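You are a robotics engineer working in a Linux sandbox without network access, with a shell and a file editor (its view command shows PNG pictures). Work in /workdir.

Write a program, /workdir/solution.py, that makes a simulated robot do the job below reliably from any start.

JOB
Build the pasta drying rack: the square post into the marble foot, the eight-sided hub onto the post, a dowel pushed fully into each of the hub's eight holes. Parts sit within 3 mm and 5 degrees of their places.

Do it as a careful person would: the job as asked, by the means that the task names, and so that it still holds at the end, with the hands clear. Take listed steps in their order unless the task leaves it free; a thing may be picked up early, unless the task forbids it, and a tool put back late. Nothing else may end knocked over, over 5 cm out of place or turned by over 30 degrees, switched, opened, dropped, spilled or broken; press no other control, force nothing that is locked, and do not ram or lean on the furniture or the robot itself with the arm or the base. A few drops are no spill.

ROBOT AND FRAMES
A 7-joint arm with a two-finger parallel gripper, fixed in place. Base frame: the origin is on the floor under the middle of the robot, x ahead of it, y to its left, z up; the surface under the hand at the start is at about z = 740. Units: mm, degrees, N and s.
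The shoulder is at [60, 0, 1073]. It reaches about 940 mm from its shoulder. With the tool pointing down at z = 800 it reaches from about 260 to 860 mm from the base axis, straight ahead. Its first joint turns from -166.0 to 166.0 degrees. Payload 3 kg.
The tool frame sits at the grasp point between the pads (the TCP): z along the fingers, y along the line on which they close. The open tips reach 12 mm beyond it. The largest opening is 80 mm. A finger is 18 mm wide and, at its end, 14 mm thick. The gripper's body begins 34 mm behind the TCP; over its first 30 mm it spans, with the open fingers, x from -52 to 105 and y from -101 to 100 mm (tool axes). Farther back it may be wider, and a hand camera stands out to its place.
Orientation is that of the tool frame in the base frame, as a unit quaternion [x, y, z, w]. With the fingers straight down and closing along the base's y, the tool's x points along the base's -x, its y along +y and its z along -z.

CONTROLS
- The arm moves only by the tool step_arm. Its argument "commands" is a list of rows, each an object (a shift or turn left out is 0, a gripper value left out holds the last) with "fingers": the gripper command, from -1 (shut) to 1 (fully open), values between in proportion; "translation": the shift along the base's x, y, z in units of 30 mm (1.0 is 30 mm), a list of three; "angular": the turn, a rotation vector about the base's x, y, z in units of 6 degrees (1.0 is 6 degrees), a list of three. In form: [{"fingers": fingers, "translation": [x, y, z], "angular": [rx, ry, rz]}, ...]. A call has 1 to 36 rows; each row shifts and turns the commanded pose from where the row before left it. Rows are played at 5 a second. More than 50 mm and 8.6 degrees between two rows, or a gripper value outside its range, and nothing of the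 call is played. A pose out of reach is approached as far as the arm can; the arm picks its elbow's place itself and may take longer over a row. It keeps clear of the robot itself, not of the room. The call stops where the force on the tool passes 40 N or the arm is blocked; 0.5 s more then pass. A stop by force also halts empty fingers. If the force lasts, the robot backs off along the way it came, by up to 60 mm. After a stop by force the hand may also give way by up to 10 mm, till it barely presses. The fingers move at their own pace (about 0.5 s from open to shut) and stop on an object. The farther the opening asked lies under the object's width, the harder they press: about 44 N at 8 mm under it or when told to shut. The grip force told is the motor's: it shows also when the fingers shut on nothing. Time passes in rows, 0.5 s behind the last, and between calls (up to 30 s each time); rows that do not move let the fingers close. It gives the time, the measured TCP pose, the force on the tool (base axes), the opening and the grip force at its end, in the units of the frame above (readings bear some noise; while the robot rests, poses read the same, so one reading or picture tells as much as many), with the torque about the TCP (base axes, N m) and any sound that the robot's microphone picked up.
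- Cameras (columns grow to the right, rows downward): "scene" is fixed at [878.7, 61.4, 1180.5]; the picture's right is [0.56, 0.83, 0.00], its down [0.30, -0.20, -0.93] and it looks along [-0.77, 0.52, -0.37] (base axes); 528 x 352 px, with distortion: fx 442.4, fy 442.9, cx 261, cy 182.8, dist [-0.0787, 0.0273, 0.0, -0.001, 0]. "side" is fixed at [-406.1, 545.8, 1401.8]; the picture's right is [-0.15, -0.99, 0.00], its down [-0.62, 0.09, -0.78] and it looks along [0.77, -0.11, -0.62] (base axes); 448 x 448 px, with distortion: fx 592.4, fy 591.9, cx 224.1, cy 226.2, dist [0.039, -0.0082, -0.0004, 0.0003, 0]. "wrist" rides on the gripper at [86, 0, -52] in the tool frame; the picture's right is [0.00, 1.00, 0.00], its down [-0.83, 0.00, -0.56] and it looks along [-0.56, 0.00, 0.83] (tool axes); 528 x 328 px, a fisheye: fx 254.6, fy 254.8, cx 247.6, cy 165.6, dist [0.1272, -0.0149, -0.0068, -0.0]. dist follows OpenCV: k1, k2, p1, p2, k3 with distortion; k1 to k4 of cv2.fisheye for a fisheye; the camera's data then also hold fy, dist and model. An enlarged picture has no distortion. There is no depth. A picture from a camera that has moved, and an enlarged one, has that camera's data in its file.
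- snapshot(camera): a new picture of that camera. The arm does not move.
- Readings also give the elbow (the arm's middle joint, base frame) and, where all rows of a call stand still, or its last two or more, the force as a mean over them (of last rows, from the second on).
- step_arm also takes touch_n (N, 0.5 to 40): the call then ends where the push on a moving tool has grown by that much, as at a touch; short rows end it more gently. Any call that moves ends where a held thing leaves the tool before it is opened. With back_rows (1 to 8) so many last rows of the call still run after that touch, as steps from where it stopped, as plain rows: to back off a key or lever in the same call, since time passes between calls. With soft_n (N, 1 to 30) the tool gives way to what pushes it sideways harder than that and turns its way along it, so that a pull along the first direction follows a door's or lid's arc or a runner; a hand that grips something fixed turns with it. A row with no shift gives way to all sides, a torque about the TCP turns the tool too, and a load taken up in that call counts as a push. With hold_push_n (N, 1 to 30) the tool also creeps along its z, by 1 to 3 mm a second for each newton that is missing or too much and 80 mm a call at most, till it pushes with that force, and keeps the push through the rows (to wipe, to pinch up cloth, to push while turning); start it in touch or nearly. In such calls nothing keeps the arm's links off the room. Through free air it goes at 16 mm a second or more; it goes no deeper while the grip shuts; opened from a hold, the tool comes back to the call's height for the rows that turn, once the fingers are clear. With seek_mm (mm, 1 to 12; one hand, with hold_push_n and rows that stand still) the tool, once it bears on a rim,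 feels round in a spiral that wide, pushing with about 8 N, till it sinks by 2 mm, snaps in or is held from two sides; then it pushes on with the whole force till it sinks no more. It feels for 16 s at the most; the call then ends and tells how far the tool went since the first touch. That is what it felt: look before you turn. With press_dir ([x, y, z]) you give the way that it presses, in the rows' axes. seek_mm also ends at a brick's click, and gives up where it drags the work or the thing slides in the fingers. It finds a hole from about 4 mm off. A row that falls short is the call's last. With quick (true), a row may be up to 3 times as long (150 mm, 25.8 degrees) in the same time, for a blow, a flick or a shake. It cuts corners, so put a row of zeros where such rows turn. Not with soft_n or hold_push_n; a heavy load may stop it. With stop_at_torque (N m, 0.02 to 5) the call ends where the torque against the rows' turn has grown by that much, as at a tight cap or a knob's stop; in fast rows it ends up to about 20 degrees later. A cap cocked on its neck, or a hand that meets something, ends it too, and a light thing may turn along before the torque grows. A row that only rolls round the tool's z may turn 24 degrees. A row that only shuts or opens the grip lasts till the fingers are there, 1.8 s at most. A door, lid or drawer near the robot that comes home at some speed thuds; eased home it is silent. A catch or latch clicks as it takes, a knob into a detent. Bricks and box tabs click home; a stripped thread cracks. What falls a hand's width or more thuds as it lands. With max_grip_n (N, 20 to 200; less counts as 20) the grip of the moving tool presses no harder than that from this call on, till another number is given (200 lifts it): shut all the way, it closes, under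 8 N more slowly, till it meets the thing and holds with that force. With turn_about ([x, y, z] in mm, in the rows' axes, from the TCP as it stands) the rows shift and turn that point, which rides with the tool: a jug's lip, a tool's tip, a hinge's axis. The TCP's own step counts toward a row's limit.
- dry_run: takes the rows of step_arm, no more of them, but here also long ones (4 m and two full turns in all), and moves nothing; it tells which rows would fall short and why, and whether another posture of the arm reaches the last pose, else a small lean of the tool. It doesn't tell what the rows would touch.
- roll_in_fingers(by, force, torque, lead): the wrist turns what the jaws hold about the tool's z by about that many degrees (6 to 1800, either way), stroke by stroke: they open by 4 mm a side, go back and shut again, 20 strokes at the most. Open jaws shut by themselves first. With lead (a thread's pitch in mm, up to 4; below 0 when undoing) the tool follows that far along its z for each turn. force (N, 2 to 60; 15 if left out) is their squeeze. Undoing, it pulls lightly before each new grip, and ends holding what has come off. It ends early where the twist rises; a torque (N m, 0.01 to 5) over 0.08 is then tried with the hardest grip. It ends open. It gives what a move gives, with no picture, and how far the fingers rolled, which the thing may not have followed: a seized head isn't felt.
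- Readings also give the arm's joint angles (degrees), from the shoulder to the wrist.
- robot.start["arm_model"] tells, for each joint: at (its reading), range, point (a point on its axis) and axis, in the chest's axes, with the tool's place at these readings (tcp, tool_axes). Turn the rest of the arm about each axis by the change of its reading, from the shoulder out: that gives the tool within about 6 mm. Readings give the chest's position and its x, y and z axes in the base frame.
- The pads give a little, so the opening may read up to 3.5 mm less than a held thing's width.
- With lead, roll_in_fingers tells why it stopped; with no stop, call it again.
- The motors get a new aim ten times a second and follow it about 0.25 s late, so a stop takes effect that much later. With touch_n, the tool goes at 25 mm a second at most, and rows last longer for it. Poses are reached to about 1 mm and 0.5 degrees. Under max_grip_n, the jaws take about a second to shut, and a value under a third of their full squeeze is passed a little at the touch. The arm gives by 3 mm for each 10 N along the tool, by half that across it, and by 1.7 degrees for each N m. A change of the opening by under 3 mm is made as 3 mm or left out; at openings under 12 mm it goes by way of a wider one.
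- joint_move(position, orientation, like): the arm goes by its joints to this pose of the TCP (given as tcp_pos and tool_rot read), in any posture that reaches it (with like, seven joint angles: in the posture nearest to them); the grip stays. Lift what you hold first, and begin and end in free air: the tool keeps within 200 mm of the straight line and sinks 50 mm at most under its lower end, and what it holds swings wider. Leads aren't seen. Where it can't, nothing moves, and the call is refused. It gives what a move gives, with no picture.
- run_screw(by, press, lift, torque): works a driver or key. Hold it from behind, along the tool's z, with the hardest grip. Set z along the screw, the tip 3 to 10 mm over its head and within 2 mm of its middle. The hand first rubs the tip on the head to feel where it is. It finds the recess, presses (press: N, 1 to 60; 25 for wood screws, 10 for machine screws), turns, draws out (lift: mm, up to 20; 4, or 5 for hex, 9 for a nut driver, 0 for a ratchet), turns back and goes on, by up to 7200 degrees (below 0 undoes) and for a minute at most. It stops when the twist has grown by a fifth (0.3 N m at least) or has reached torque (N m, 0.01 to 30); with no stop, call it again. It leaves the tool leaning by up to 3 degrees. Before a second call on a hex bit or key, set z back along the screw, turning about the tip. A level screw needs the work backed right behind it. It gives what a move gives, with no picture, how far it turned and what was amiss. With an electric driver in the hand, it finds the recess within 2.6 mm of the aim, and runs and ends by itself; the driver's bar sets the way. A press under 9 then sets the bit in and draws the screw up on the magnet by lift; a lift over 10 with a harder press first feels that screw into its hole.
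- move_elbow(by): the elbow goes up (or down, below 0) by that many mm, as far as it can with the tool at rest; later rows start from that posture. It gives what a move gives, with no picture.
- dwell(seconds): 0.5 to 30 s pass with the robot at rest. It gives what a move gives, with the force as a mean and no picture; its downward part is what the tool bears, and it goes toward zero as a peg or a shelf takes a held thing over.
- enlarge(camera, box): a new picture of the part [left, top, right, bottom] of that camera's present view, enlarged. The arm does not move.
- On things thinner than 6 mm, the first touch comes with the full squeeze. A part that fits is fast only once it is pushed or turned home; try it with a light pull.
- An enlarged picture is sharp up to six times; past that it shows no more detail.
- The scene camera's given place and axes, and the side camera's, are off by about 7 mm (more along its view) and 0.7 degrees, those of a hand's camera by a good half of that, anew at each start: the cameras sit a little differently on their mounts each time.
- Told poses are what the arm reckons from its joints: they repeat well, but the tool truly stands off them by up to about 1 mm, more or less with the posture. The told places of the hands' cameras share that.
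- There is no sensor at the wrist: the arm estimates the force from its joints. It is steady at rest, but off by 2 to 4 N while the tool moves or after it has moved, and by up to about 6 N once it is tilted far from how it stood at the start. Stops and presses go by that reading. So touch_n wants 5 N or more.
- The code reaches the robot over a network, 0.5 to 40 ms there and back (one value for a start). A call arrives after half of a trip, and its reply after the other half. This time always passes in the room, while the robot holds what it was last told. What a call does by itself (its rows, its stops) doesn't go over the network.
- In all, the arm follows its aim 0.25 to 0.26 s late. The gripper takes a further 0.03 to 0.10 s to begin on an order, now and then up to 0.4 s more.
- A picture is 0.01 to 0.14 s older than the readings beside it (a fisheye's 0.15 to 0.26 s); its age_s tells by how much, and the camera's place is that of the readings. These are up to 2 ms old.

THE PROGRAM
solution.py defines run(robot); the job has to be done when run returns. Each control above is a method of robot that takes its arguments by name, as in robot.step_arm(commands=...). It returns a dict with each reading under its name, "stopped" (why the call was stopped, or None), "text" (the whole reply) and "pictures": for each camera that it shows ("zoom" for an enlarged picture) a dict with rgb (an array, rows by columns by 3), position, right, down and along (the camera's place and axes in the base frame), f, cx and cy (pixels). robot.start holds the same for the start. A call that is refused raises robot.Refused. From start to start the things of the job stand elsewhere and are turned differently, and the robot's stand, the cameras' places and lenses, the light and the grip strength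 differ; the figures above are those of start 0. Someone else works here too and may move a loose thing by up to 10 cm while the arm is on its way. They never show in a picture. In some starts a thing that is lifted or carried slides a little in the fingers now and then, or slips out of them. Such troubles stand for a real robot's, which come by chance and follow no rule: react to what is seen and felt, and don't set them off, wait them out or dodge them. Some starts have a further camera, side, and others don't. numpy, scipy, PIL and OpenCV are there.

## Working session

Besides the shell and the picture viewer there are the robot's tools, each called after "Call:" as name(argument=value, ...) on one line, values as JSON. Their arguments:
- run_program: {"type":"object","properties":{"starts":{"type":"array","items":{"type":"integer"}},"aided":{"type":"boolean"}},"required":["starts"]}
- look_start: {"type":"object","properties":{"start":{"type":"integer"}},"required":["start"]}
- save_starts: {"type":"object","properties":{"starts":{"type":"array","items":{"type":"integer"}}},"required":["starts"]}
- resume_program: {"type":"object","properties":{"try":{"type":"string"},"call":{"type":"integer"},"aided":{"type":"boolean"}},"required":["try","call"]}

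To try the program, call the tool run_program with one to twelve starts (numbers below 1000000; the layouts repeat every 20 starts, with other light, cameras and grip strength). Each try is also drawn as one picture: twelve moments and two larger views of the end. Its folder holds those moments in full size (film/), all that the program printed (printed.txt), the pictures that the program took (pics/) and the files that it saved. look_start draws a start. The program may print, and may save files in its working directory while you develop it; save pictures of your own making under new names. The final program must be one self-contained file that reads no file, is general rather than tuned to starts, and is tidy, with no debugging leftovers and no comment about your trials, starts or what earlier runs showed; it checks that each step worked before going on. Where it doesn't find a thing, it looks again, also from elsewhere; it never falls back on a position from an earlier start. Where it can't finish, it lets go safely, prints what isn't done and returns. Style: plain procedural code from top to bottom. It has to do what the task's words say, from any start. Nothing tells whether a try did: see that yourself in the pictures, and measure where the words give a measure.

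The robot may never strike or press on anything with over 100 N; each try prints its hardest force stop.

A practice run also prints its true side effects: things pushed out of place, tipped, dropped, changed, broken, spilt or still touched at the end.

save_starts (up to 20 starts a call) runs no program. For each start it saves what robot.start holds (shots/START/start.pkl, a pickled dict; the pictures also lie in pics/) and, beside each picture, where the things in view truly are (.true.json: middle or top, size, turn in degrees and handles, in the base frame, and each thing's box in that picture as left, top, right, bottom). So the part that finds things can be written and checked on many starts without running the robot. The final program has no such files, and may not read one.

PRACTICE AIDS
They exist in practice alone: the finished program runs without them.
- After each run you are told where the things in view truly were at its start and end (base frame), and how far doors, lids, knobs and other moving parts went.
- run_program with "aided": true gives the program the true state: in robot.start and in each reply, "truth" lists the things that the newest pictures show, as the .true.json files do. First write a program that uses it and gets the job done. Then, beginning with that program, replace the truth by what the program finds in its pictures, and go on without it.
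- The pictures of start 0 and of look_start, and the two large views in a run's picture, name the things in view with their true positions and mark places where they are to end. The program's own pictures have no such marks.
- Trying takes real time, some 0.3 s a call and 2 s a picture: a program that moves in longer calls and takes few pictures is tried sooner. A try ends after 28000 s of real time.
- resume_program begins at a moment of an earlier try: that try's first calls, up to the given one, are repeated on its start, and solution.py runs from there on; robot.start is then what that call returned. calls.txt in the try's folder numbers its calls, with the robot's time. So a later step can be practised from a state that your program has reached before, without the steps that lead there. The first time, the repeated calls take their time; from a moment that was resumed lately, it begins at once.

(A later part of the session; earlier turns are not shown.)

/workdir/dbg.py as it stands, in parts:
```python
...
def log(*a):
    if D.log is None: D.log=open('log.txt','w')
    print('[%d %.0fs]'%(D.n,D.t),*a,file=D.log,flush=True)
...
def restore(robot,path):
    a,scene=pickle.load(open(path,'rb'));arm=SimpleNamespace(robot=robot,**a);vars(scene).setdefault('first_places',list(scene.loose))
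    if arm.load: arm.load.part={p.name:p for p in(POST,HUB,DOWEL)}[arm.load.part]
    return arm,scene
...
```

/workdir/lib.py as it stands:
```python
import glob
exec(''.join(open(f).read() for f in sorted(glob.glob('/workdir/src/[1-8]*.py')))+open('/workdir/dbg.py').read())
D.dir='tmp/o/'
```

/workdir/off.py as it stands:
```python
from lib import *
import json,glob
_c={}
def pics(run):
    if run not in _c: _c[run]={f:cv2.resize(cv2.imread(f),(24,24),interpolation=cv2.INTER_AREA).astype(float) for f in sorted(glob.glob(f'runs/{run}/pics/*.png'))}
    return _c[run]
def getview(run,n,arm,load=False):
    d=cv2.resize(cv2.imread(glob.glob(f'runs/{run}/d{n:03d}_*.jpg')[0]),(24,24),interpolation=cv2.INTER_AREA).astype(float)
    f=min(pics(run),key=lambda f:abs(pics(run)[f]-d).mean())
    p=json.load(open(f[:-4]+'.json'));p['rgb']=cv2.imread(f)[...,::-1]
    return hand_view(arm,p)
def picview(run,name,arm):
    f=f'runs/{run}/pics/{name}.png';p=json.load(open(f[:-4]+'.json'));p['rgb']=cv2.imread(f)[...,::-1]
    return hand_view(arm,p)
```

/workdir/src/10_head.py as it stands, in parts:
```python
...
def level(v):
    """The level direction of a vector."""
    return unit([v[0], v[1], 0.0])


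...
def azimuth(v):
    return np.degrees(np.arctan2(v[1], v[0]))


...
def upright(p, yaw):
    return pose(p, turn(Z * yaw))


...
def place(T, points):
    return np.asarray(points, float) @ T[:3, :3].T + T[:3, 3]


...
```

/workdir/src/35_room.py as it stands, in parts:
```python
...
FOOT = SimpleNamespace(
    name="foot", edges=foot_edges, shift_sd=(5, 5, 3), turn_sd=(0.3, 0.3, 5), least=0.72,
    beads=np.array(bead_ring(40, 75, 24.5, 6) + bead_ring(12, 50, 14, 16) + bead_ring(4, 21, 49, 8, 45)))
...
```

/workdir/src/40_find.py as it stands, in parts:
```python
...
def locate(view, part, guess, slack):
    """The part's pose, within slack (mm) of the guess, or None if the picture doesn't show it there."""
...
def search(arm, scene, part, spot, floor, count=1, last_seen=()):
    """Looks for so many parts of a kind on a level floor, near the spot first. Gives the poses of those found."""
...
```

```bash
cd /workdir; cat > t27.py <<'E'
from off import *
import re
E={}
for f in sorted(glob.glob('runs/02[348]_start*/log.txt')):
    run=f.split('/')[1];L=open(f).read().split('\n')
    for i,l in enumerate(L):
        if '== stand_post' in l:
            n=int(l[1:].split()[0]);arm,scene=restore(None,f'runs/{run}/state_{n:04d}_stand_post.pkl')
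            m=next((m for m in(re.search(r'locate foot \[(.*?)\].* d(\d+) ',k) for k in L[i+1:i+6]) if m),None)
            last=None
            for k in L[i+1:]:
                if 'pressed' in k: last=k
                if ' seat ' in k or 'TROUBLE' in k: break
            if not m or 'seat True' not in k: continue
            mm=re.search(r'\[([^\]]*)\] z\[(.*?)\]',last);p=np.array(mm.group(1).split(),float);a=np.array(mm.group(2).split(','),float);tgt=p+a*95
            v=getview(run,int(m.group(2)),arm);r={}
            r['free']=locate(v,FOOT,scene.foot,12)
            g=upright(np.r_[scene.foot[:2,3],scene.table],azimuth(scene.foot[:3,0]))
            for nm,sd in(('z.3',0.3),('z.05',0.05)):
                P=SimpleNamespace(**{**vars(FOOT),'shift_sd':(5,5,sd),'turn_sd':(.1,.1,5)});r[nm]=locate(v,P,g,12)
            r['prior']=scene.foot
            back=level(v.camera[:3,3]-scene.foot[:3,3]);hz=level(arm.tcp[:3,2])
            out=[]
            for k,T in r.items():
                e=(place(T,Z*30)-tgt)[:2] if T is not None else np.full(2,np.nan);E.setdefault(k,[]).append(e);out.append('%s %s'%(k,e.round(1)))
            print(run,*out)
for k,e in E.items(): e=np.array(e);print(k,np.nanmean(e,0),np.sqrt(np.nanmean((e**2).sum(1))),np.nanmax(np.linalg.norm(e,axis=1)))
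E
python3 t27.py
```

```text
023_start12 free [-0.2  0.3] z.3 [nan nan] z.05 [nan nan] prior [ 0.4 -0.7]
023_start13 free [0.3 2.8] z.3 [0.3 2.4] z.05 [0.3 2.4] prior [-0.6  1.9]
023_start15 free [-1.7 -1.1] z.3 [-2.1 -1.2] z.05 [-2.2 -1.3] prior [-2.9 -1.1]
023_start16 free [-0.8 -0. ] z.3 [-0.4 -1. ] z.05 [-0.3 -1.1] prior [-0.  -1.2]
023_start17 free [1.6 0.8] z.3 [ 1.2 -0.8] z.05 [ 1.2 -0.8] prior [ 0.  -0.1]
023_start18 free [ 0.3 -0.6] z.3 [nan nan] z.05 [nan nan] prior [-1.4 -0.8]
023_start19 free [ 0.2 -0.3] z.3 [ 0.3 -1.2] z.05 [ 0.3 -1.3] prior [-0.1 -0.4]
023_start21 free [ 0.3 -0.2] z.3 [nan nan] z.05 [nan nan] prior [-0.2 -1. ]
023_start23 free [-1.6 -1.4] z.3 [-1.7 -2.4] z.05 [-1.7 -2.5] prior [-1.2 -1.8]
023_start26 free [1.4 0.3] z.3 [ 1.2 -0.8] z.05 [ 1.2 -0.9] prior [ 0.5 -1.2]
023_start28 free [0.5 1. ] z.3 [ 0.4 -0.1] z.05 [ 0.4 -0.2] prior [ 0.2 -0.3]
023_start9 free [-0.1  0.4] z.3 [-2.4  0.1] z.05 [-2.5  0.1] prior [-1.6  0.4]
024_start22 free [ 0.9 -0.3] z.3 [ 0.9 -0.8] z.05 [ 0.9 -0.9] prior [ 0.8 -1.2]
024_start24 free [-0.1 -0.4] z.3 [ 0.1 -1.3] z.05 [ 0.1 -1.4] prior [-0.1 -1.1]
024_start25 free [-1.6 -1.5] z.3 [-1.8 -3.9] z.05 [-1.9 -4. ] prior [-2.6 -4.8]
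024_start27 free [-1.3 -1.6] z.3 [-1.4 -2.1] z.05 [-1.4 -2.1] prior [-0.6 -2.3]
024_start29 free [-1.6 -1.4] z.3 [-2.2 -3.6] z.05 [nan nan] prior [-2.1 -0.1]
024_start30 free [0.5 0.3] z.3 [ 0.3 -0.9] z.05 [ 0.3 -1. ] prior [-0.8 -0.4]
028_start28 free [-0.4 -0.9] z.3 [nan nan] z.05 [nan nan] prior [-0.6 -3.5]
028_start33 free [1.  0.7] z.3 [nan nan] z.05 [nan nan] prior [ 0.9 -3.2]
028_start34 free [-0.5  0.1] z.3 [-0.4 -1.6] z.05 [-0.4 -1.7] prior [-1.1 -1.4]
028_start35 free [-0.2  0.1] z.3 [ 0.4 -1.6] z.05 [ 0.5 -1.7] prior [ 0.4 -0.7]
028_start36 free [-0.1  0. ] z.3 [ 0.3 -0.8] z.05 [ 0.4 -0.8] prior [-0.3 -0.9]
028_start37 free [2.1 0.4] z.3 [ 2.  -0.2] z.05 [ 2.  -0.3] prior [ 1.  -0.9]
028_start38 free [-0.  -0.4] z.3 [-0.2 -1.3] z.05 [-0.3 -1.4] prior [-0.7 -1.1]
free [-0.04 -0.11] 1.3720713047774011 2.80681269100662
z.3 [-0.26 -1.15] 2.134593432260167 4.2893960168400405
z.05 [-0.16 -1.09] 2.0285822347109326 4.391638278449424
prior [-0.51 -1.11] 2.0397541952880265 5.446268070878417
```

```bash
cd /workdir && ls && wc -l src/* && cat mk.sh && cat src/20_arm.py
```

```text
__pycache__
base.py
dbg.py
drops.txt
drops_off.txt
ed.py
exp1.py
exp2.py
exp3.py
exp4.py
exp5.py
exp6.py
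exp7.py
exp8.py
expj.py
feas.py
geo1.py
hand.py
lg.sh
lib.py
mk.sh
mont.py
off.py
old
pics
rect.py
runs
shots
solution.py
src
start0
t1.py
t10.py
t11.py
t12.py
t13.py
t14.py
t15.py
t16.py
t17.py
t18.py
t19.py
t2.py
t20.py
t21.py
t22.py
t23.py
t24.py
t25.py
t26.py
t27.py
t3.py
t4.py
t5.py
t6.py
t7.py
t8.py
t9.py
tab.py
tdet.py
tmp
  180 src/10_head.py
  236 src/20_arm.py
  412 src/30_vision.py
  164 src/35_room.py
  165 src/40_find.py
  143 src/45_grip.py
  109 src/50_post.py
   97 src/60_hub.py
  262 src/70_dowels.py
  106 src/80_run.py
 1874 total
#!/bin/bash
cat src/[1-8]*.py dbg.py "$@" > solution.py; python3 -m py_compile solution.py
# ---------------------------------------------------------------- the arm's joints

def chain(arm, joints):
    """The tool's pose at these joint angles, with a point on each joint's axis and that axis."""
    T, points, directions = np.eye(4), [], []
    for point, axis, change in zip(arm.points, arm.axes, np.radians(joints - arm.zero)):
        points.append(T[:3, :3] @ point + T[:3, 3])
        directions.append(T[:3, :3] @ axis)
        R = cv2.Rodrigues(axis * change)[0]
        T = T @ pose(point - R @ point, R)
    return T @ arm.tool, np.array(points), np.array(directions)


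def toward_robot(arm, T):
    return level(arm.points[0] - T[:3, 3])


def distance_out(arm, T):
    return np.linalg.norm((T[:3, 3] - arm.points[0])[:2])


def stretch_left(arm, T):
    """By how much the arm could still be stretched at this pose."""
    to_shoulder = arm.points[0] - place(T, -Z * WRIST_BEHIND)
    along = to_shoulder @ T[:3, 2]
    return ARM_LENGTH - np.hypot(np.linalg.norm(to_shoulder - along * T[:3, 2]) - WRIST_ASIDE, along)


def joint_room(arm, joints):
    return np.minimum(joints - arm.range[:, 0], arm.range[:, 1] - joints).min()


def solve(arm, T, seed):
    """Joint angles near the seed that reach the pose with the elbow up, or None."""
    if stretch_left(arm, T) < 0:
        return None
    joints = np.array(seed, float)
    low, high = arm.range[:, 0] + 3, arm.range[:, 1] - 3
    low[3] = max(low[3], 28)
    for count in range(40):
        now, points, directions = chain(arm, joints)
        d, w = difference(now, T)
        if count > 5 and np.linalg.norm(d) < 0.5 and np.linalg.norm(w) < 0.2:
            return joints
        J = np.vstack([np.cross(directions, now[:3, 3] - points).T / 300, directions.T])
        wish = np.maximum(low + 15 - joints, 0) - np.maximum(joints - high + 15, 0)
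        wish[2] -= 0.2 * joints[2]
        free = np.ones(7)
        for _ in range(2):
            pinv = (J * free).T @ np.linalg.inv(J * free @ J.T + 3e-4 * np.eye(6))
            step = pinv @ np.r_[np.degrees(d / 300), w] + (count < 5) * (np.eye(7) - pinv @ J) @ (wish * free)
            free = free * ((joints > low) | (step > 0)) * ((joints < high) | (step < 0))
        joints = np.clip(joints + step * min(1, 20 / max(abs(step).max(), 1e-9)), low, high)
    return None


def postures(arm, T):
    """The different postures that reach the pose."""
    side = azimuth(place(T, -Z * WRIST_BEHIND) - arm.points[0])
    found = []
    for wrist in (0,) if T[2, 2] < -0.6 else (0, 75, -75, 135, -135):
        seed = np.array([side, 20, 0, 100, wrist, 55, 0.0])
        now = chain(arm, seed)[0]
        aligned = turn(unit(np.cross(now[:3, 2], T[:3, 2])) * angle_between(now[:3, 2], T[:3, 2])) @ now[:3, 0]
        for roll in -azimuth(T[:3, :3].T @ aligned) + np.array([0, -360, 360]):
            if arm.range[6, 0] - 45 < roll < arm.range[6, 1] + 45:
                joints = solve(arm, T, np.r_[seed[:6], roll])
                if joints is not None and all(abs(joints - other).max() > 25 for other in found):
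                    found.append(joints)
    return found


# ---------------------------------------------------------------- moving

def connect(robot):
    """All that the program keeps in mind about the robot."""
    start, model = robot.start, robot.start["arm_model"]
    chest = pose(start["chest position"], np.array(start["chest axes"]).T)
    arm = SimpleNamespace(
        robot=robot, zero=np.array(model["at"]), range=np.array(model["range"]),
        points=place(chest, model["point"]), axes=unit(np.array(model["axis"]) @ chest[:3, :3].T),
        tool=chest @ pose(model["tcp"], axes(model["tool_axes"][2], np.array(model["tool_axes"][0]))),
        lens=make_view(start["pictures"]["wrist"]), mount_error=np.eye(4), calibrated=False, load=None)
    note(arm, start)
    arm.aim = arm.tcp
    arm.mount = inverse(arm.tcp) @ arm.lens.told
    return arm


def note(arm, reply):
    """Takes in a call's readings. Gives why the call was stopped, or None."""
    arm.tcp = pose(reply["tcp_pos"], Rotation.from_quat(reply["tool_rot"]).as_matrix())
    arm.joints = np.array(reply["joint angles"])
    arm.force = np.array(reply.get("mean force") or reply["wrist_force"])
    arm.opening = reply["opening"]
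    if reply.get("stopped"):
        arm.aim = arm.tcp
    if arm.load and arm.opening < arm.load.part.width - 5:
        lost, arm.load, arm.aim = arm.load, None, arm.tcp
        raise Trouble(f"the {lost.part.name} slipped out of the fingers")
    return reply.get("stopped")


def straight(A, B, step=40.0):
    d, w = difference(A, B)
    count = int(max(1, np.ceil(np.linalg.norm(d) / step), np.ceil(np.linalg.norm(w) / min(8.0, step / 2))))
    return [blend(A, B, (i + 1) / count) for i in range(count)]


def glide(arm, T, step=30.0, **options):
    """Moves straight to the pose, by step mm a row, and comes to rest. Gives why it was stopped, or None."""
    path = straight(arm.aim, T, step) + [T, T]
    for first in range(0, len(path), 36):
        rows = []
        for P in path[first:first + 36]:
            d, w = difference(arm.aim, P)
            rows.append({"translation": (d / 30).round(7).tolist(), "angular": (w / 6).round(7).tolist()})
            arm.aim = P
        stopped = note(arm, arm.robot.step_arm(commands=rows, **options))
        if stopped:
            return stopped
    return None


def move(arm, T, step=30.0, **options):
    """Glides through free air, and checks that the hand gets there."""
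    stopped = glide(arm, T, step, **options)
    if stopped or apart(arm.tcp, T) > 8:
        arm.aim = arm.tcp
        raise Trouble(f"the hand didn't get where it should ({stopped})")


def steer(arm, wanted, step=3.0):
    """Goes through poses that lie close together, taking half of the miss at each off on the way to the next."""
    was = arm.aim
    for T in wanted:
        move(arm, T @ inverse(was) @ blend(arm.aim, was @ inverse(arm.tcp) @ arm.aim, 0.5), step)
        was = T


def jump(arm, T, joints, halvings=2):
    """Goes by the joints to a pose in free air; if that is refused, by way of the posture halfway there."""
    try:
        reply = arm.robot.joint_move(
            position=T[:3, 3].tolist(), orientation=Rotation.from_matrix(T[:3, :3]).as_quat().tolist(),
            like=joints.tolist())
    except arm.robot.Refused as refusal:
        if not halvings:
            raise NoWay(f"the arm can't swing there ({refusal})")
        halfway = (arm.joints + joints) / 2
        via = chain(arm, halfway)[0]
        jump(arm, shifted(via, Z * max(T[2, 3] - via[2, 3], 0)), halfway, halvings - 1)
        return jump(arm, T, joints, halvings - 1)
    stopped = note(arm, reply)
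    arm.aim = arm.tcp
    if stopped:
        raise Trouble(f"the arm was stopped on its way ({stopped})")


def press_down(arm, force, rows, goal=None):
    """Presses down with the force (N) for so many rows. In the first two the hand turns and shifts to the goal."""
    d, w = difference(arm.tcp, arm.tcp if goal is None else goal)
    half = {"translation": (d * [1, 1, 0] / 60).tolist(), "angular": (w / 12).tolist()}
    note(arm, arm.robot.step_arm(commands=[half] * 2 + [{}] * (rows - 2), hold_push_n=float(np.clip(force, 1, 30)),
                                 press_dir=[0, 0, -1]))
    arm.aim = arm.tcp


def ease_off(arm, free):
    """Raises the hand's aim till the upward force is back near the free one (N)."""
    for _ in range(8):
        if arm.force[2] - free < 3:
            break
        glide(arm, shifted(arm.aim, Z * np.clip(0.3 * (arm.force[2] - free), 1.5, 6)), 3)
    arm.aim = arm.tcp


def set_fingers(arm, opening):
    held, arm.load = arm.load, None
    note(arm, arm.robot.step_arm(commands=[{"fingers": opening / 40 - 1}, {}, {}]))
    if held:
        arm.aim = arm.tcp


# ---------------------------------------------------------------- the hand camera

def finger_boxes(opening):
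    finger = FINGER + Y * opening / 2
    return np.sort(np.concatenate([finger, finger * [1, -1, 1]]), axis=1)


def from_hand(arm, view, tcp):
    """The view as the camera has it with the hand at this pose, past the fingers and what they hold."""
    view = copy(view)
    view.tcp, view.camera = tcp, tcp @ arm.mount @ arm.mount_error
    view.boxes = finger_boxes(arm.opening) + [[-1, 0, -1], [1, 0, 1]]
    if arm.load:
        view.beads = beads_at(arm.load.part, tcp @ arm.load.held) + [0, 0, 0, 1.5]
    return view


def hand_view(arm, picture):
    view = make_view(picture)
    return from_hand(arm, view, view.told @ inverse(arm.mount))


def wide_view(arm):
    return hand_view(arm, arm.robot.snapshot(camera="wrist")["pictures"]["wrist"])


def close_view(arm, points, border):
    """An enlarged picture of these points with a border (mm) round them, or None if they are out of view."""
    lens = from_hand(arm, arm.lens, arm.tcp)
    pixels = project(lens, points)
    pad = border * lens.focal[0] / np.linalg.norm(points - lens.camera[:3, 3], axis=1)[:, None]
    wide = np.linalg.norm((pixels - lens.centre) / lens.focal, axis=1) < 0.95
    if not (wide & in_picture(lens, pixels, 0)).any():
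        return None
    low, high = (pixels - pad)[wide].min(0), (pixels + pad)[wide].max(0)
    middle, half = (low + high) / 2, np.maximum((high - low) / 2, 20)
    box = np.r_[np.maximum(middle - half, 0), np.minimum(middle + half, lens.size)]
    picture = arm.robot.enlarge(camera="wrist", box=[int(round(b)) for b in box])["pictures"]["zoom"]
    return hand_view(arm, picture)


def looking_at(arm, spot, R, distance, raised=0.0):
    """The pose with rotation R at which the camera has the spot before it, so many degrees above its axis."""
    ray = R @ arm.mount[:3, :3] @ turn(X * raised) @ Z
    return pose(spot - ray * distance - R @ arm.mount[:3, 3], R)


def hanging(camera_side, tilt=0.0, roll=0.0):
    """The hand pointing down with its camera on the given side; tilt turns the fingers away from the camera."""
    return axes(-Z, heading(camera_side)) @ turn(-Y * tilt) @ turn(X * roll)
```

```bash
cd /workdir && cat src/10_head.py src/40_find.py
```

```text
"""Builds the pasta drying rack: the post into the foot, the hub onto the post, eight dowels into the hub.

The hand camera finds every part and measures it by fitting its edges. Poses are 4 x 4 matrices in the
base frame; lengths are in mm and angles in degrees.
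"""
from contextlib import suppress
from copy import copy
from itertools import product
from types import SimpleNamespace

import cv2
import numpy as np
from scipy.optimize import least_squares
from scipy.spatial.transform import Rotation

X, Y, Z = np.eye(3)
TABLE = 740.0

# The parts. Foot and hub have their origin in the middle of their underside; post and dowel have it in
# their middle and lie along their z.
FOOT_RADIUS, MARBLE_TOP, COLLAR_TOP = 80.0, 30.0, 55.0
COLLAR_HALF, SOCKET_HALF, SOCKET_DEPTH = 21.0, 12.2, 49.0
POST_HALF, POST_LENGTH = 12.0, 240.0
HUB_HALF, HUB_UNDERSIDE, HUB_TOP, HUB_SOCKET = 40.0, 28.0, 52.0, 28.0
HOLE_HEIGHT, HOLE_RADIUS, HOLE_DEPTH = 40.0, 6.15, 22.0
KNOB_RADIUS, KNOB_TOP = 13.0, 78.0
DOWEL_RADIUS, DOWEL_LENGTH, DOWEL_ON_REST = 6.0, 160.0, 18.0
POST_TOP = COLLAR_TOP - SOCKET_DEPTH + POST_LENGTH
HUB_ON_POST = POST_TOP - HUB_SOCKET

# The arm: from shoulder to wrist when stretched, and where the wrist lies from the TCP.
ARM_LENGTH, WRIST_BEHIND, WRIST_ASIDE = 719.4, 207.2, 88.0

# The hand as boxes in the tool frame, each by two corners, and one finger from its pad's face.
HAND = np.array([[[-20, -97, -44], [20, 97, -34]], [[-24, -103, -80], [24, 103, -42]],
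                 [[-31, -92, -107], [31, 92, -70]], [[-88, -46, -150], [88, 46, -107]],
                 [[-53, -17, -84], [-30, 17, -46]], [[20, -10, -107], [85, 10, -62]],
                 [[75, -14, -84], [99, 14, -48]], [[99, -14, -78], [111, 14, -56]]], float)
FINGER = np.array([[[-9, 0, -10], [9, 14, 12]], [[-10, 9, -22], [10, 20, -6]], [[-11, 13, -35], [11, 27, -22]]], float)

# With the TCP this high above the table, the hand swings clear over the finished rack.
FREE_HEIGHT = 400.0


class Trouble(Exception):
    """A step that can't be finished."""


class NoWay(Trouble):
    """A place that the arm can't get to."""


# ---------------------------------------------------------------- geometry

def unit(v):
    v = np.asarray(v, float)
    return v / np.maximum(np.linalg.norm(v, axis=-1, keepdims=True), 1e-12)


def level(v):
    """The level direction of a vector."""
    return unit([v[0], v[1], 0.0])


def heading(angle):
    return np.array([np.cos(np.radians(angle)), np.sin(np.radians(angle)), 0.0])


def azimuth(v):
    return np.degrees(np.arctan2(v[1], v[0]))


def wrap(angle, period=360.0):
    return (angle + period / 2) % period - period / 2


def angle_between(a, b):
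    return np.degrees(np.arccos(np.clip(unit(a) @ unit(b), -1, 1)))


def turn(rotvec):
    return Rotation.from_rotvec(np.array(rotvec, float), degrees=True).as_matrix()


def rotvec(R):
    return Rotation.from_matrix(R).as_rotvec(degrees=True)


def axes(z, x):
    """The rotation with this z axis, and an x axis as near to the given one as can be."""
    z = unit(z)
    x = unit(x - z * (x @ z))
    return np.column_stack([x, np.cross(z, x), z])


def pose(p=(0, 0, 0), R=None):
    T = np.eye(4)
    T[:3, 3] = p
    if R is not None:
        T[:3, :3] = R
    return T


def upright(p, yaw):
    return pose(p, turn(Z * yaw))


def inverse(T):
    return pose(-T[:3, :3].T @ T[:3, 3], T[:3, :3].T)


def place(T, points):
    return np.asarray(points, float) @ T[:3, :3].T + T[:3, 3]


def shifted(T, d):
    return pose(T[:3, 3] + d, T[:3, :3])


def turned(T, by, about):
    R = turn(by)
    return pose(about + R @ (T[:3, 3] - about), R @ T[:3, :3])


def difference(A, B):
    """The shift and the turn that lead from pose A to pose B."""
    return B[:3, 3] - A[:3, 3], rotvec(B[:3, :3] @ A[:3, :3].T)


def blend(A, B, t):
    d, w = difference(A, B)
    return pose(A[:3, 3] + t * d, turn(t * w) @ A[:3, :3])


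def distance_to_segment(points, a, b):
    t = np.clip((points - a) @ (b - a) / max((b - a) @ (b - a), 1e-9), 0, 1)
    return np.linalg.norm(points - a - t[..., None] * (b - a), axis=-1)


def ends(T, length):
    return place(T, [-Z * length / 2, Z * length / 2])


def apart(A, B):
    return np.linalg.norm(A[:3, 3] - B[:3, 3])


def ends_apart(A, B, length=DOWEL_LENGTH):
    """How far the ends of a bar at pose A lie from those at pose B, whichever way round."""
    return min(np.linalg.norm(ends(A, length) - ends(B, length)[::way], axis=1).max() for way in (1, -1))


def backed(T, distance):
    return T @ pose(-Z * distance)


def in_socket(foot, quarter=0):
    """The pose of the post standing in the foot; its z points down."""
    return foot @ pose(Z * (POST_TOP - POST_LENGTH / 2), axes(-Z, heading(90 * quarter)))


def on_post(post, quarter=0):
    """The pose of the hub sitting on the standing post."""
    return upright(ends(post, POST_LENGTH)[0] - Z * HUB_SOCKET, azimuth(post[:3, 0]) + 90 * quarter)


def in_hole(hub, hole, depth=HOLE_DEPTH, roll=0.0):
    """The pose of a dowel that is so deep in this hole; its z points outward, and its x up but for the roll."""
    out = heading(45 * hole)
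    return hub @ pose(Z * HOLE_HEIGHT + out * (HUB_HALF - depth + DOWEL_LENGTH / 2), axes(out, Z) @ turn(Z * roll))


def mouth_of(hub, hole):
    return place(hub, Z * HOLE_HEIGHT + heading(45 * hole) * HUB_HALF)


def depth_in(hub, hole, dowel):
    return HUB_HALF - place(inverse(hub) @ dowel, -Z * DOWEL_LENGTH / 2) @ heading(45 * hole)



# ---------------------------------------------------------------- finding and measuring

def fit_bar(views, part, T, shift_sd, turn_sd, slides, pivot=(0, 0, 0)):
    """Fits a post or dowel. Gives its pose, the share of its edges seen, and whether an end was made out.

    Only by an end that was made out is it slid along its length, and only within the range of slides.
    """
    fixed = np.broadcast_to(shift_sd, 3) * [1, 1, 0.005]
    T, _ = fit(views, part.edges, T, fixed, turn_sd, (3.0, 3.0, 2.0, 1.0), pivot)
    slid = slide_to_ends(views, part, T, np.arange(slides[0], slides[1] + 0.1, 1.0))
    slid, quality = fit(views, part.edges, slid, shift_sd, turn_sd, (1.5, 1.0, 0.7, 0.5), pivot)
    if max(agreement([view], end_edges(part.edges), slid, 0.6, 10) for view in views) > 0.45:
        return slid, quality, True
    return *fit(views, part.edges, T, fixed, turn_sd, (0.7, 0.5), pivot), False


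def fit_lying_bar(view, part, guess, slack):
    """Like fit_bar, for a bar that lies within slack (mm) of the guess. Only smooth wood counts."""
    guesses = [turned(guess, Z * angle, guess[:3, 3]) for angle in 0.8 * np.arange(4 - slack, slack - 3)]
    T = best_shift(view, part.edges, guesses, np.arange(-slack, slack + 0.1)[:, None] * level(guess[:3, 1]), 1.0)
    T, quality, end_seen = fit_bar([view], part, T, part.shift_sd, part.turn_sd, (-24, 24))
    return T, quality * (roughness(view, part, T) < 0.2), end_seen


def locate(view, part, guess, slack):
    """The part's pose, within slack (mm) of the guess, or None if the picture doesn't show it there."""
    if view is None:
        return None
    if part is POST or part is DOWEL:
        T, quality, end_seen = fit_lying_bar(view, part, guess, slack)
        quality *= end_seen
    else:
        guesses = [turned(guess, Z * angle, guess[:3, 3]) for angle in (0, -2, 2)]
        T = best_shift(view, part.edges, guesses, level_grid(slack, 1.5), 1.5)
        T, quality = fit([view], part.edges, T, part.shift_sd, part.turn_sd)
    return T if quality > part.least else None


def view_of(arm, part, T, border):
    return close_view(arm, beads_at(part, T)[:, :3], part.beads[:, 3].min() + border)


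def measure(arm, part, guess, behind=()):
    """Measures a part that should be in view at the guessed pose, maybe partly behind other things."""
    T = locate(screened(view_of(arm, part, guess, 20), beads_of(behind)), part, guess, 12)
    if T is None:
        raise Trouble(f"the {part.name} isn't where it was")
    return T


def along_ray(first, second, part, T, spot, pitches):
    """Settles what a first view of a bar leaves open, its distance and its pitch, by a second view."""
    ray = unit(spot - first.camera[:3, 3])
    guesses = [turned(T, unit(np.cross(ray, T[:3, 2])) * pitch, spot) for pitch in pitches]
    return best_shift(second, part.edges, guesses, np.arange(-21, 21.1, 1.5)[:, None] * ray, 1.0)


def lookouts(arm, scene, spot, floor):
    """Takes the hand to one high place after another, first over the spot, and yields where it looks."""
    side = azimuth(spot - arm.points[0])
    reach = np.clip(np.linalg.norm((spot - arm.points[0])[:2]), 480, 740)
    height = max(scene.table + FREE_HEIGHT + 100 - floor, 440)
    for swing, nearer in ((0, 0), (-18, 0), (18, 0), (0, 170), (-40, 60), (40, 60)):
        middle = np.r_[arm.points[0, :2], floor] + heading(side + swing) * (reach - nearer)
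        choices = [looking_at(arm, middle, hanging(side + swing + camera_side, tilt), height, 10)
                   for camera_side, tilt in ((0, -25), (-30, -25), (0, -35), (0, -45), (-90, -25), (180, -15))]
        if visit(arm, scene, choices):
            yield middle


def likely_poses(view, part, middle, floor, last_seen, found):
    """Yields where a part may be: what looks like it, where it was, and for a dowel close beside those found."""
    if part is POST:
        yield from find_bars(view, middle, 450, floor + POST_HALF, POST_LENGTH, POST.width, 5)
    elif part is DOWEL:
        yield from find_bars(view, middle, 450, floor + DOWEL_ON_REST, DOWEL_LENGTH, DOWEL.width, 16)
    else:
        yield from find_blocks(view, part, middle, 450, floor)
    yield from (T for T in last_seen if T is not None)
    yield from (T @ pose(Y * side) for T in found for side in (16, -16))


def search(arm, scene, part, spot, floor, count=1, last_seen=()):
    """Looks for so many parts of a kind on a level floor, near the spot first. Gives the poses of those found."""
    def worth_a_look(T):
        all_points = part.edges(place(inverse(T), view.camera[:3, 3]))[0]
        return (all(ends_apart(T, other) > 10 for other in found)
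                and 2 * len(expected_edges(view, part.edges, T)[0]) > len(all_points))

    found = []
    for middle in lookouts(arm, scene, spot, floor):
        view = wide_view(arm)
        for guess in filter(worth_a_look, likely_poses(view, part, middle, floor, last_seen, found)):
            T = locate(view_of(arm, part, guess, 30), part, guess, 9)
            if T is not None and part is DOWEL:
                ray = T[:3, 3] - view.camera[:3, 3]
                T = shifted(T, ray * (guess[2, 3] - T[2, 3]) / ray[2])
            if T is not None and worth_a_look(T):
                found.append(T)
            if len(found) == count:
                return found
    return found


def search_fallen_post(arm, scene, spot):
    """Like search, but from several places at once, for a post that may have come to lie on other things."""
    views, fits = [wide_view(arm) for _ in lookouts(arm, scene, spot, scene.table)], []
    for first, height in product(views, (25, 55)):
        for T in find_bars(first, spot, 450, scene.table + height, POST_LENGTH, POST.width, 2):
            across = np.cross(T[:3, 2], (T - first.camera)[:3, 3])
            second = max(views, key=lambda view: abs(across @ (view.camera - first.camera)[:3, 3]))
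            T = along_ray(first, second, POST, T, T[:3, 3], range(-21, 22, 3))
            fits.append(fit_bar(views, POST, T, 6, (3, 4, 6), (-50, 50)))
    return [T for T, quality, end_seen in sorted(fits, key=lambda result: -result[1]) if quality > 0.6 and end_seen][:1]


def find(arm, scene, part, spot, last_seen=None):
    found = search_fallen_post(arm, scene, spot) if part is POST and scene.tried else []
    found = found or search(arm, scene, part, spot, scene.table, 1, [last_seen])
    if not found:
        raise Trouble(f"the {part.name} is nowhere to be seen")
    return found[0]


def solve_mount(views, foot):
    """The mount's error and the foot's pose that best explain all views, and the worst view's misfit (mm)."""
    error = inverse(views[0].told) @ views[0].camera
    x = np.r_[error[:3, 3], rotvec(error[:3, :3]), foot[:3, 3], azimuth(foot[:3, 0]), np.zeros(3 * len(views))]
    matches = [match_edges(view, foot_edges, view.foot, 0.5) for view in views]
    local = [place(inverse(m.view.foot), m.points[m.found]) for m in matches]

    def misses(x):
        parts = [x[:3] / [4, 4, 8], x[3:6] / 0.6, [(x[8] - TABLE) / 3], x[10:] / 0.15]
        for k, (m, points) in enumerate(zip(matches, local)):
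            m.view.camera = m.view.told @ pose(x[:3], turn(x[3:6]))
            pixels = project(m.view, place(upright(x[6:9] + x[10 + 3 * k:13 + 3 * k], x[9]), points))
            parts.append(np.arcsinh(((pixels - m.pixels[m.found]) * m.normals[m.found]).sum(1)))
        return np.concatenate(parts)

    x = least_squares(misses, x, max_nfev=40).x
    return pose(x[:3], turn(x[3:6])), upright(x[6:9], x[9]), np.linalg.norm(x[10:].reshape(-1, 3), axis=1).max()


def calibrate(arm, scene):
    """Learns how the hand camera sits on its mount, by looking at the foot from several sides."""
    inward = azimuth(toward_robot(arm, scene.foot))
    views = []
    for side, tilt, roll, distance, raised in ((180, -20, 0, 300, 12), (180, -20, 0, 170, 0), (120, -5, 0, 175, -8),
                                               (60, -15, -15, 170, 10), (0, 22, 0, 200, 0), (-50, 0, 15, 170, 10),
                                               (0, 0, 0, 180, 0), (0, 0, 0, 330, 0)):
        T = looking_at(arm, place(scene.foot, Z * 50), hanging(inward + side, tilt, roll), distance, raised)
        if visit(arm, scene, [T]):
            view = view_of(arm, FOOT, scene.foot, 15)
            view.foot = locate(view, FOOT, scene.foot, 15)
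            if view.foot is not None:
                views.append(view)
                scene.foot = view.foot
    if len(views) < 5:
        raise Trouble("the foot can't be seen from enough sides")
    mount_error, foot, misfit = solve_mount(views, scene.foot)
    if misfit > 2.0:
        raise Trouble("the views of the foot don't agree")
    arm.mount_error, arm.calibrated, scene.foot, scene.table = mount_error, True, foot, foot[2, 3]
```

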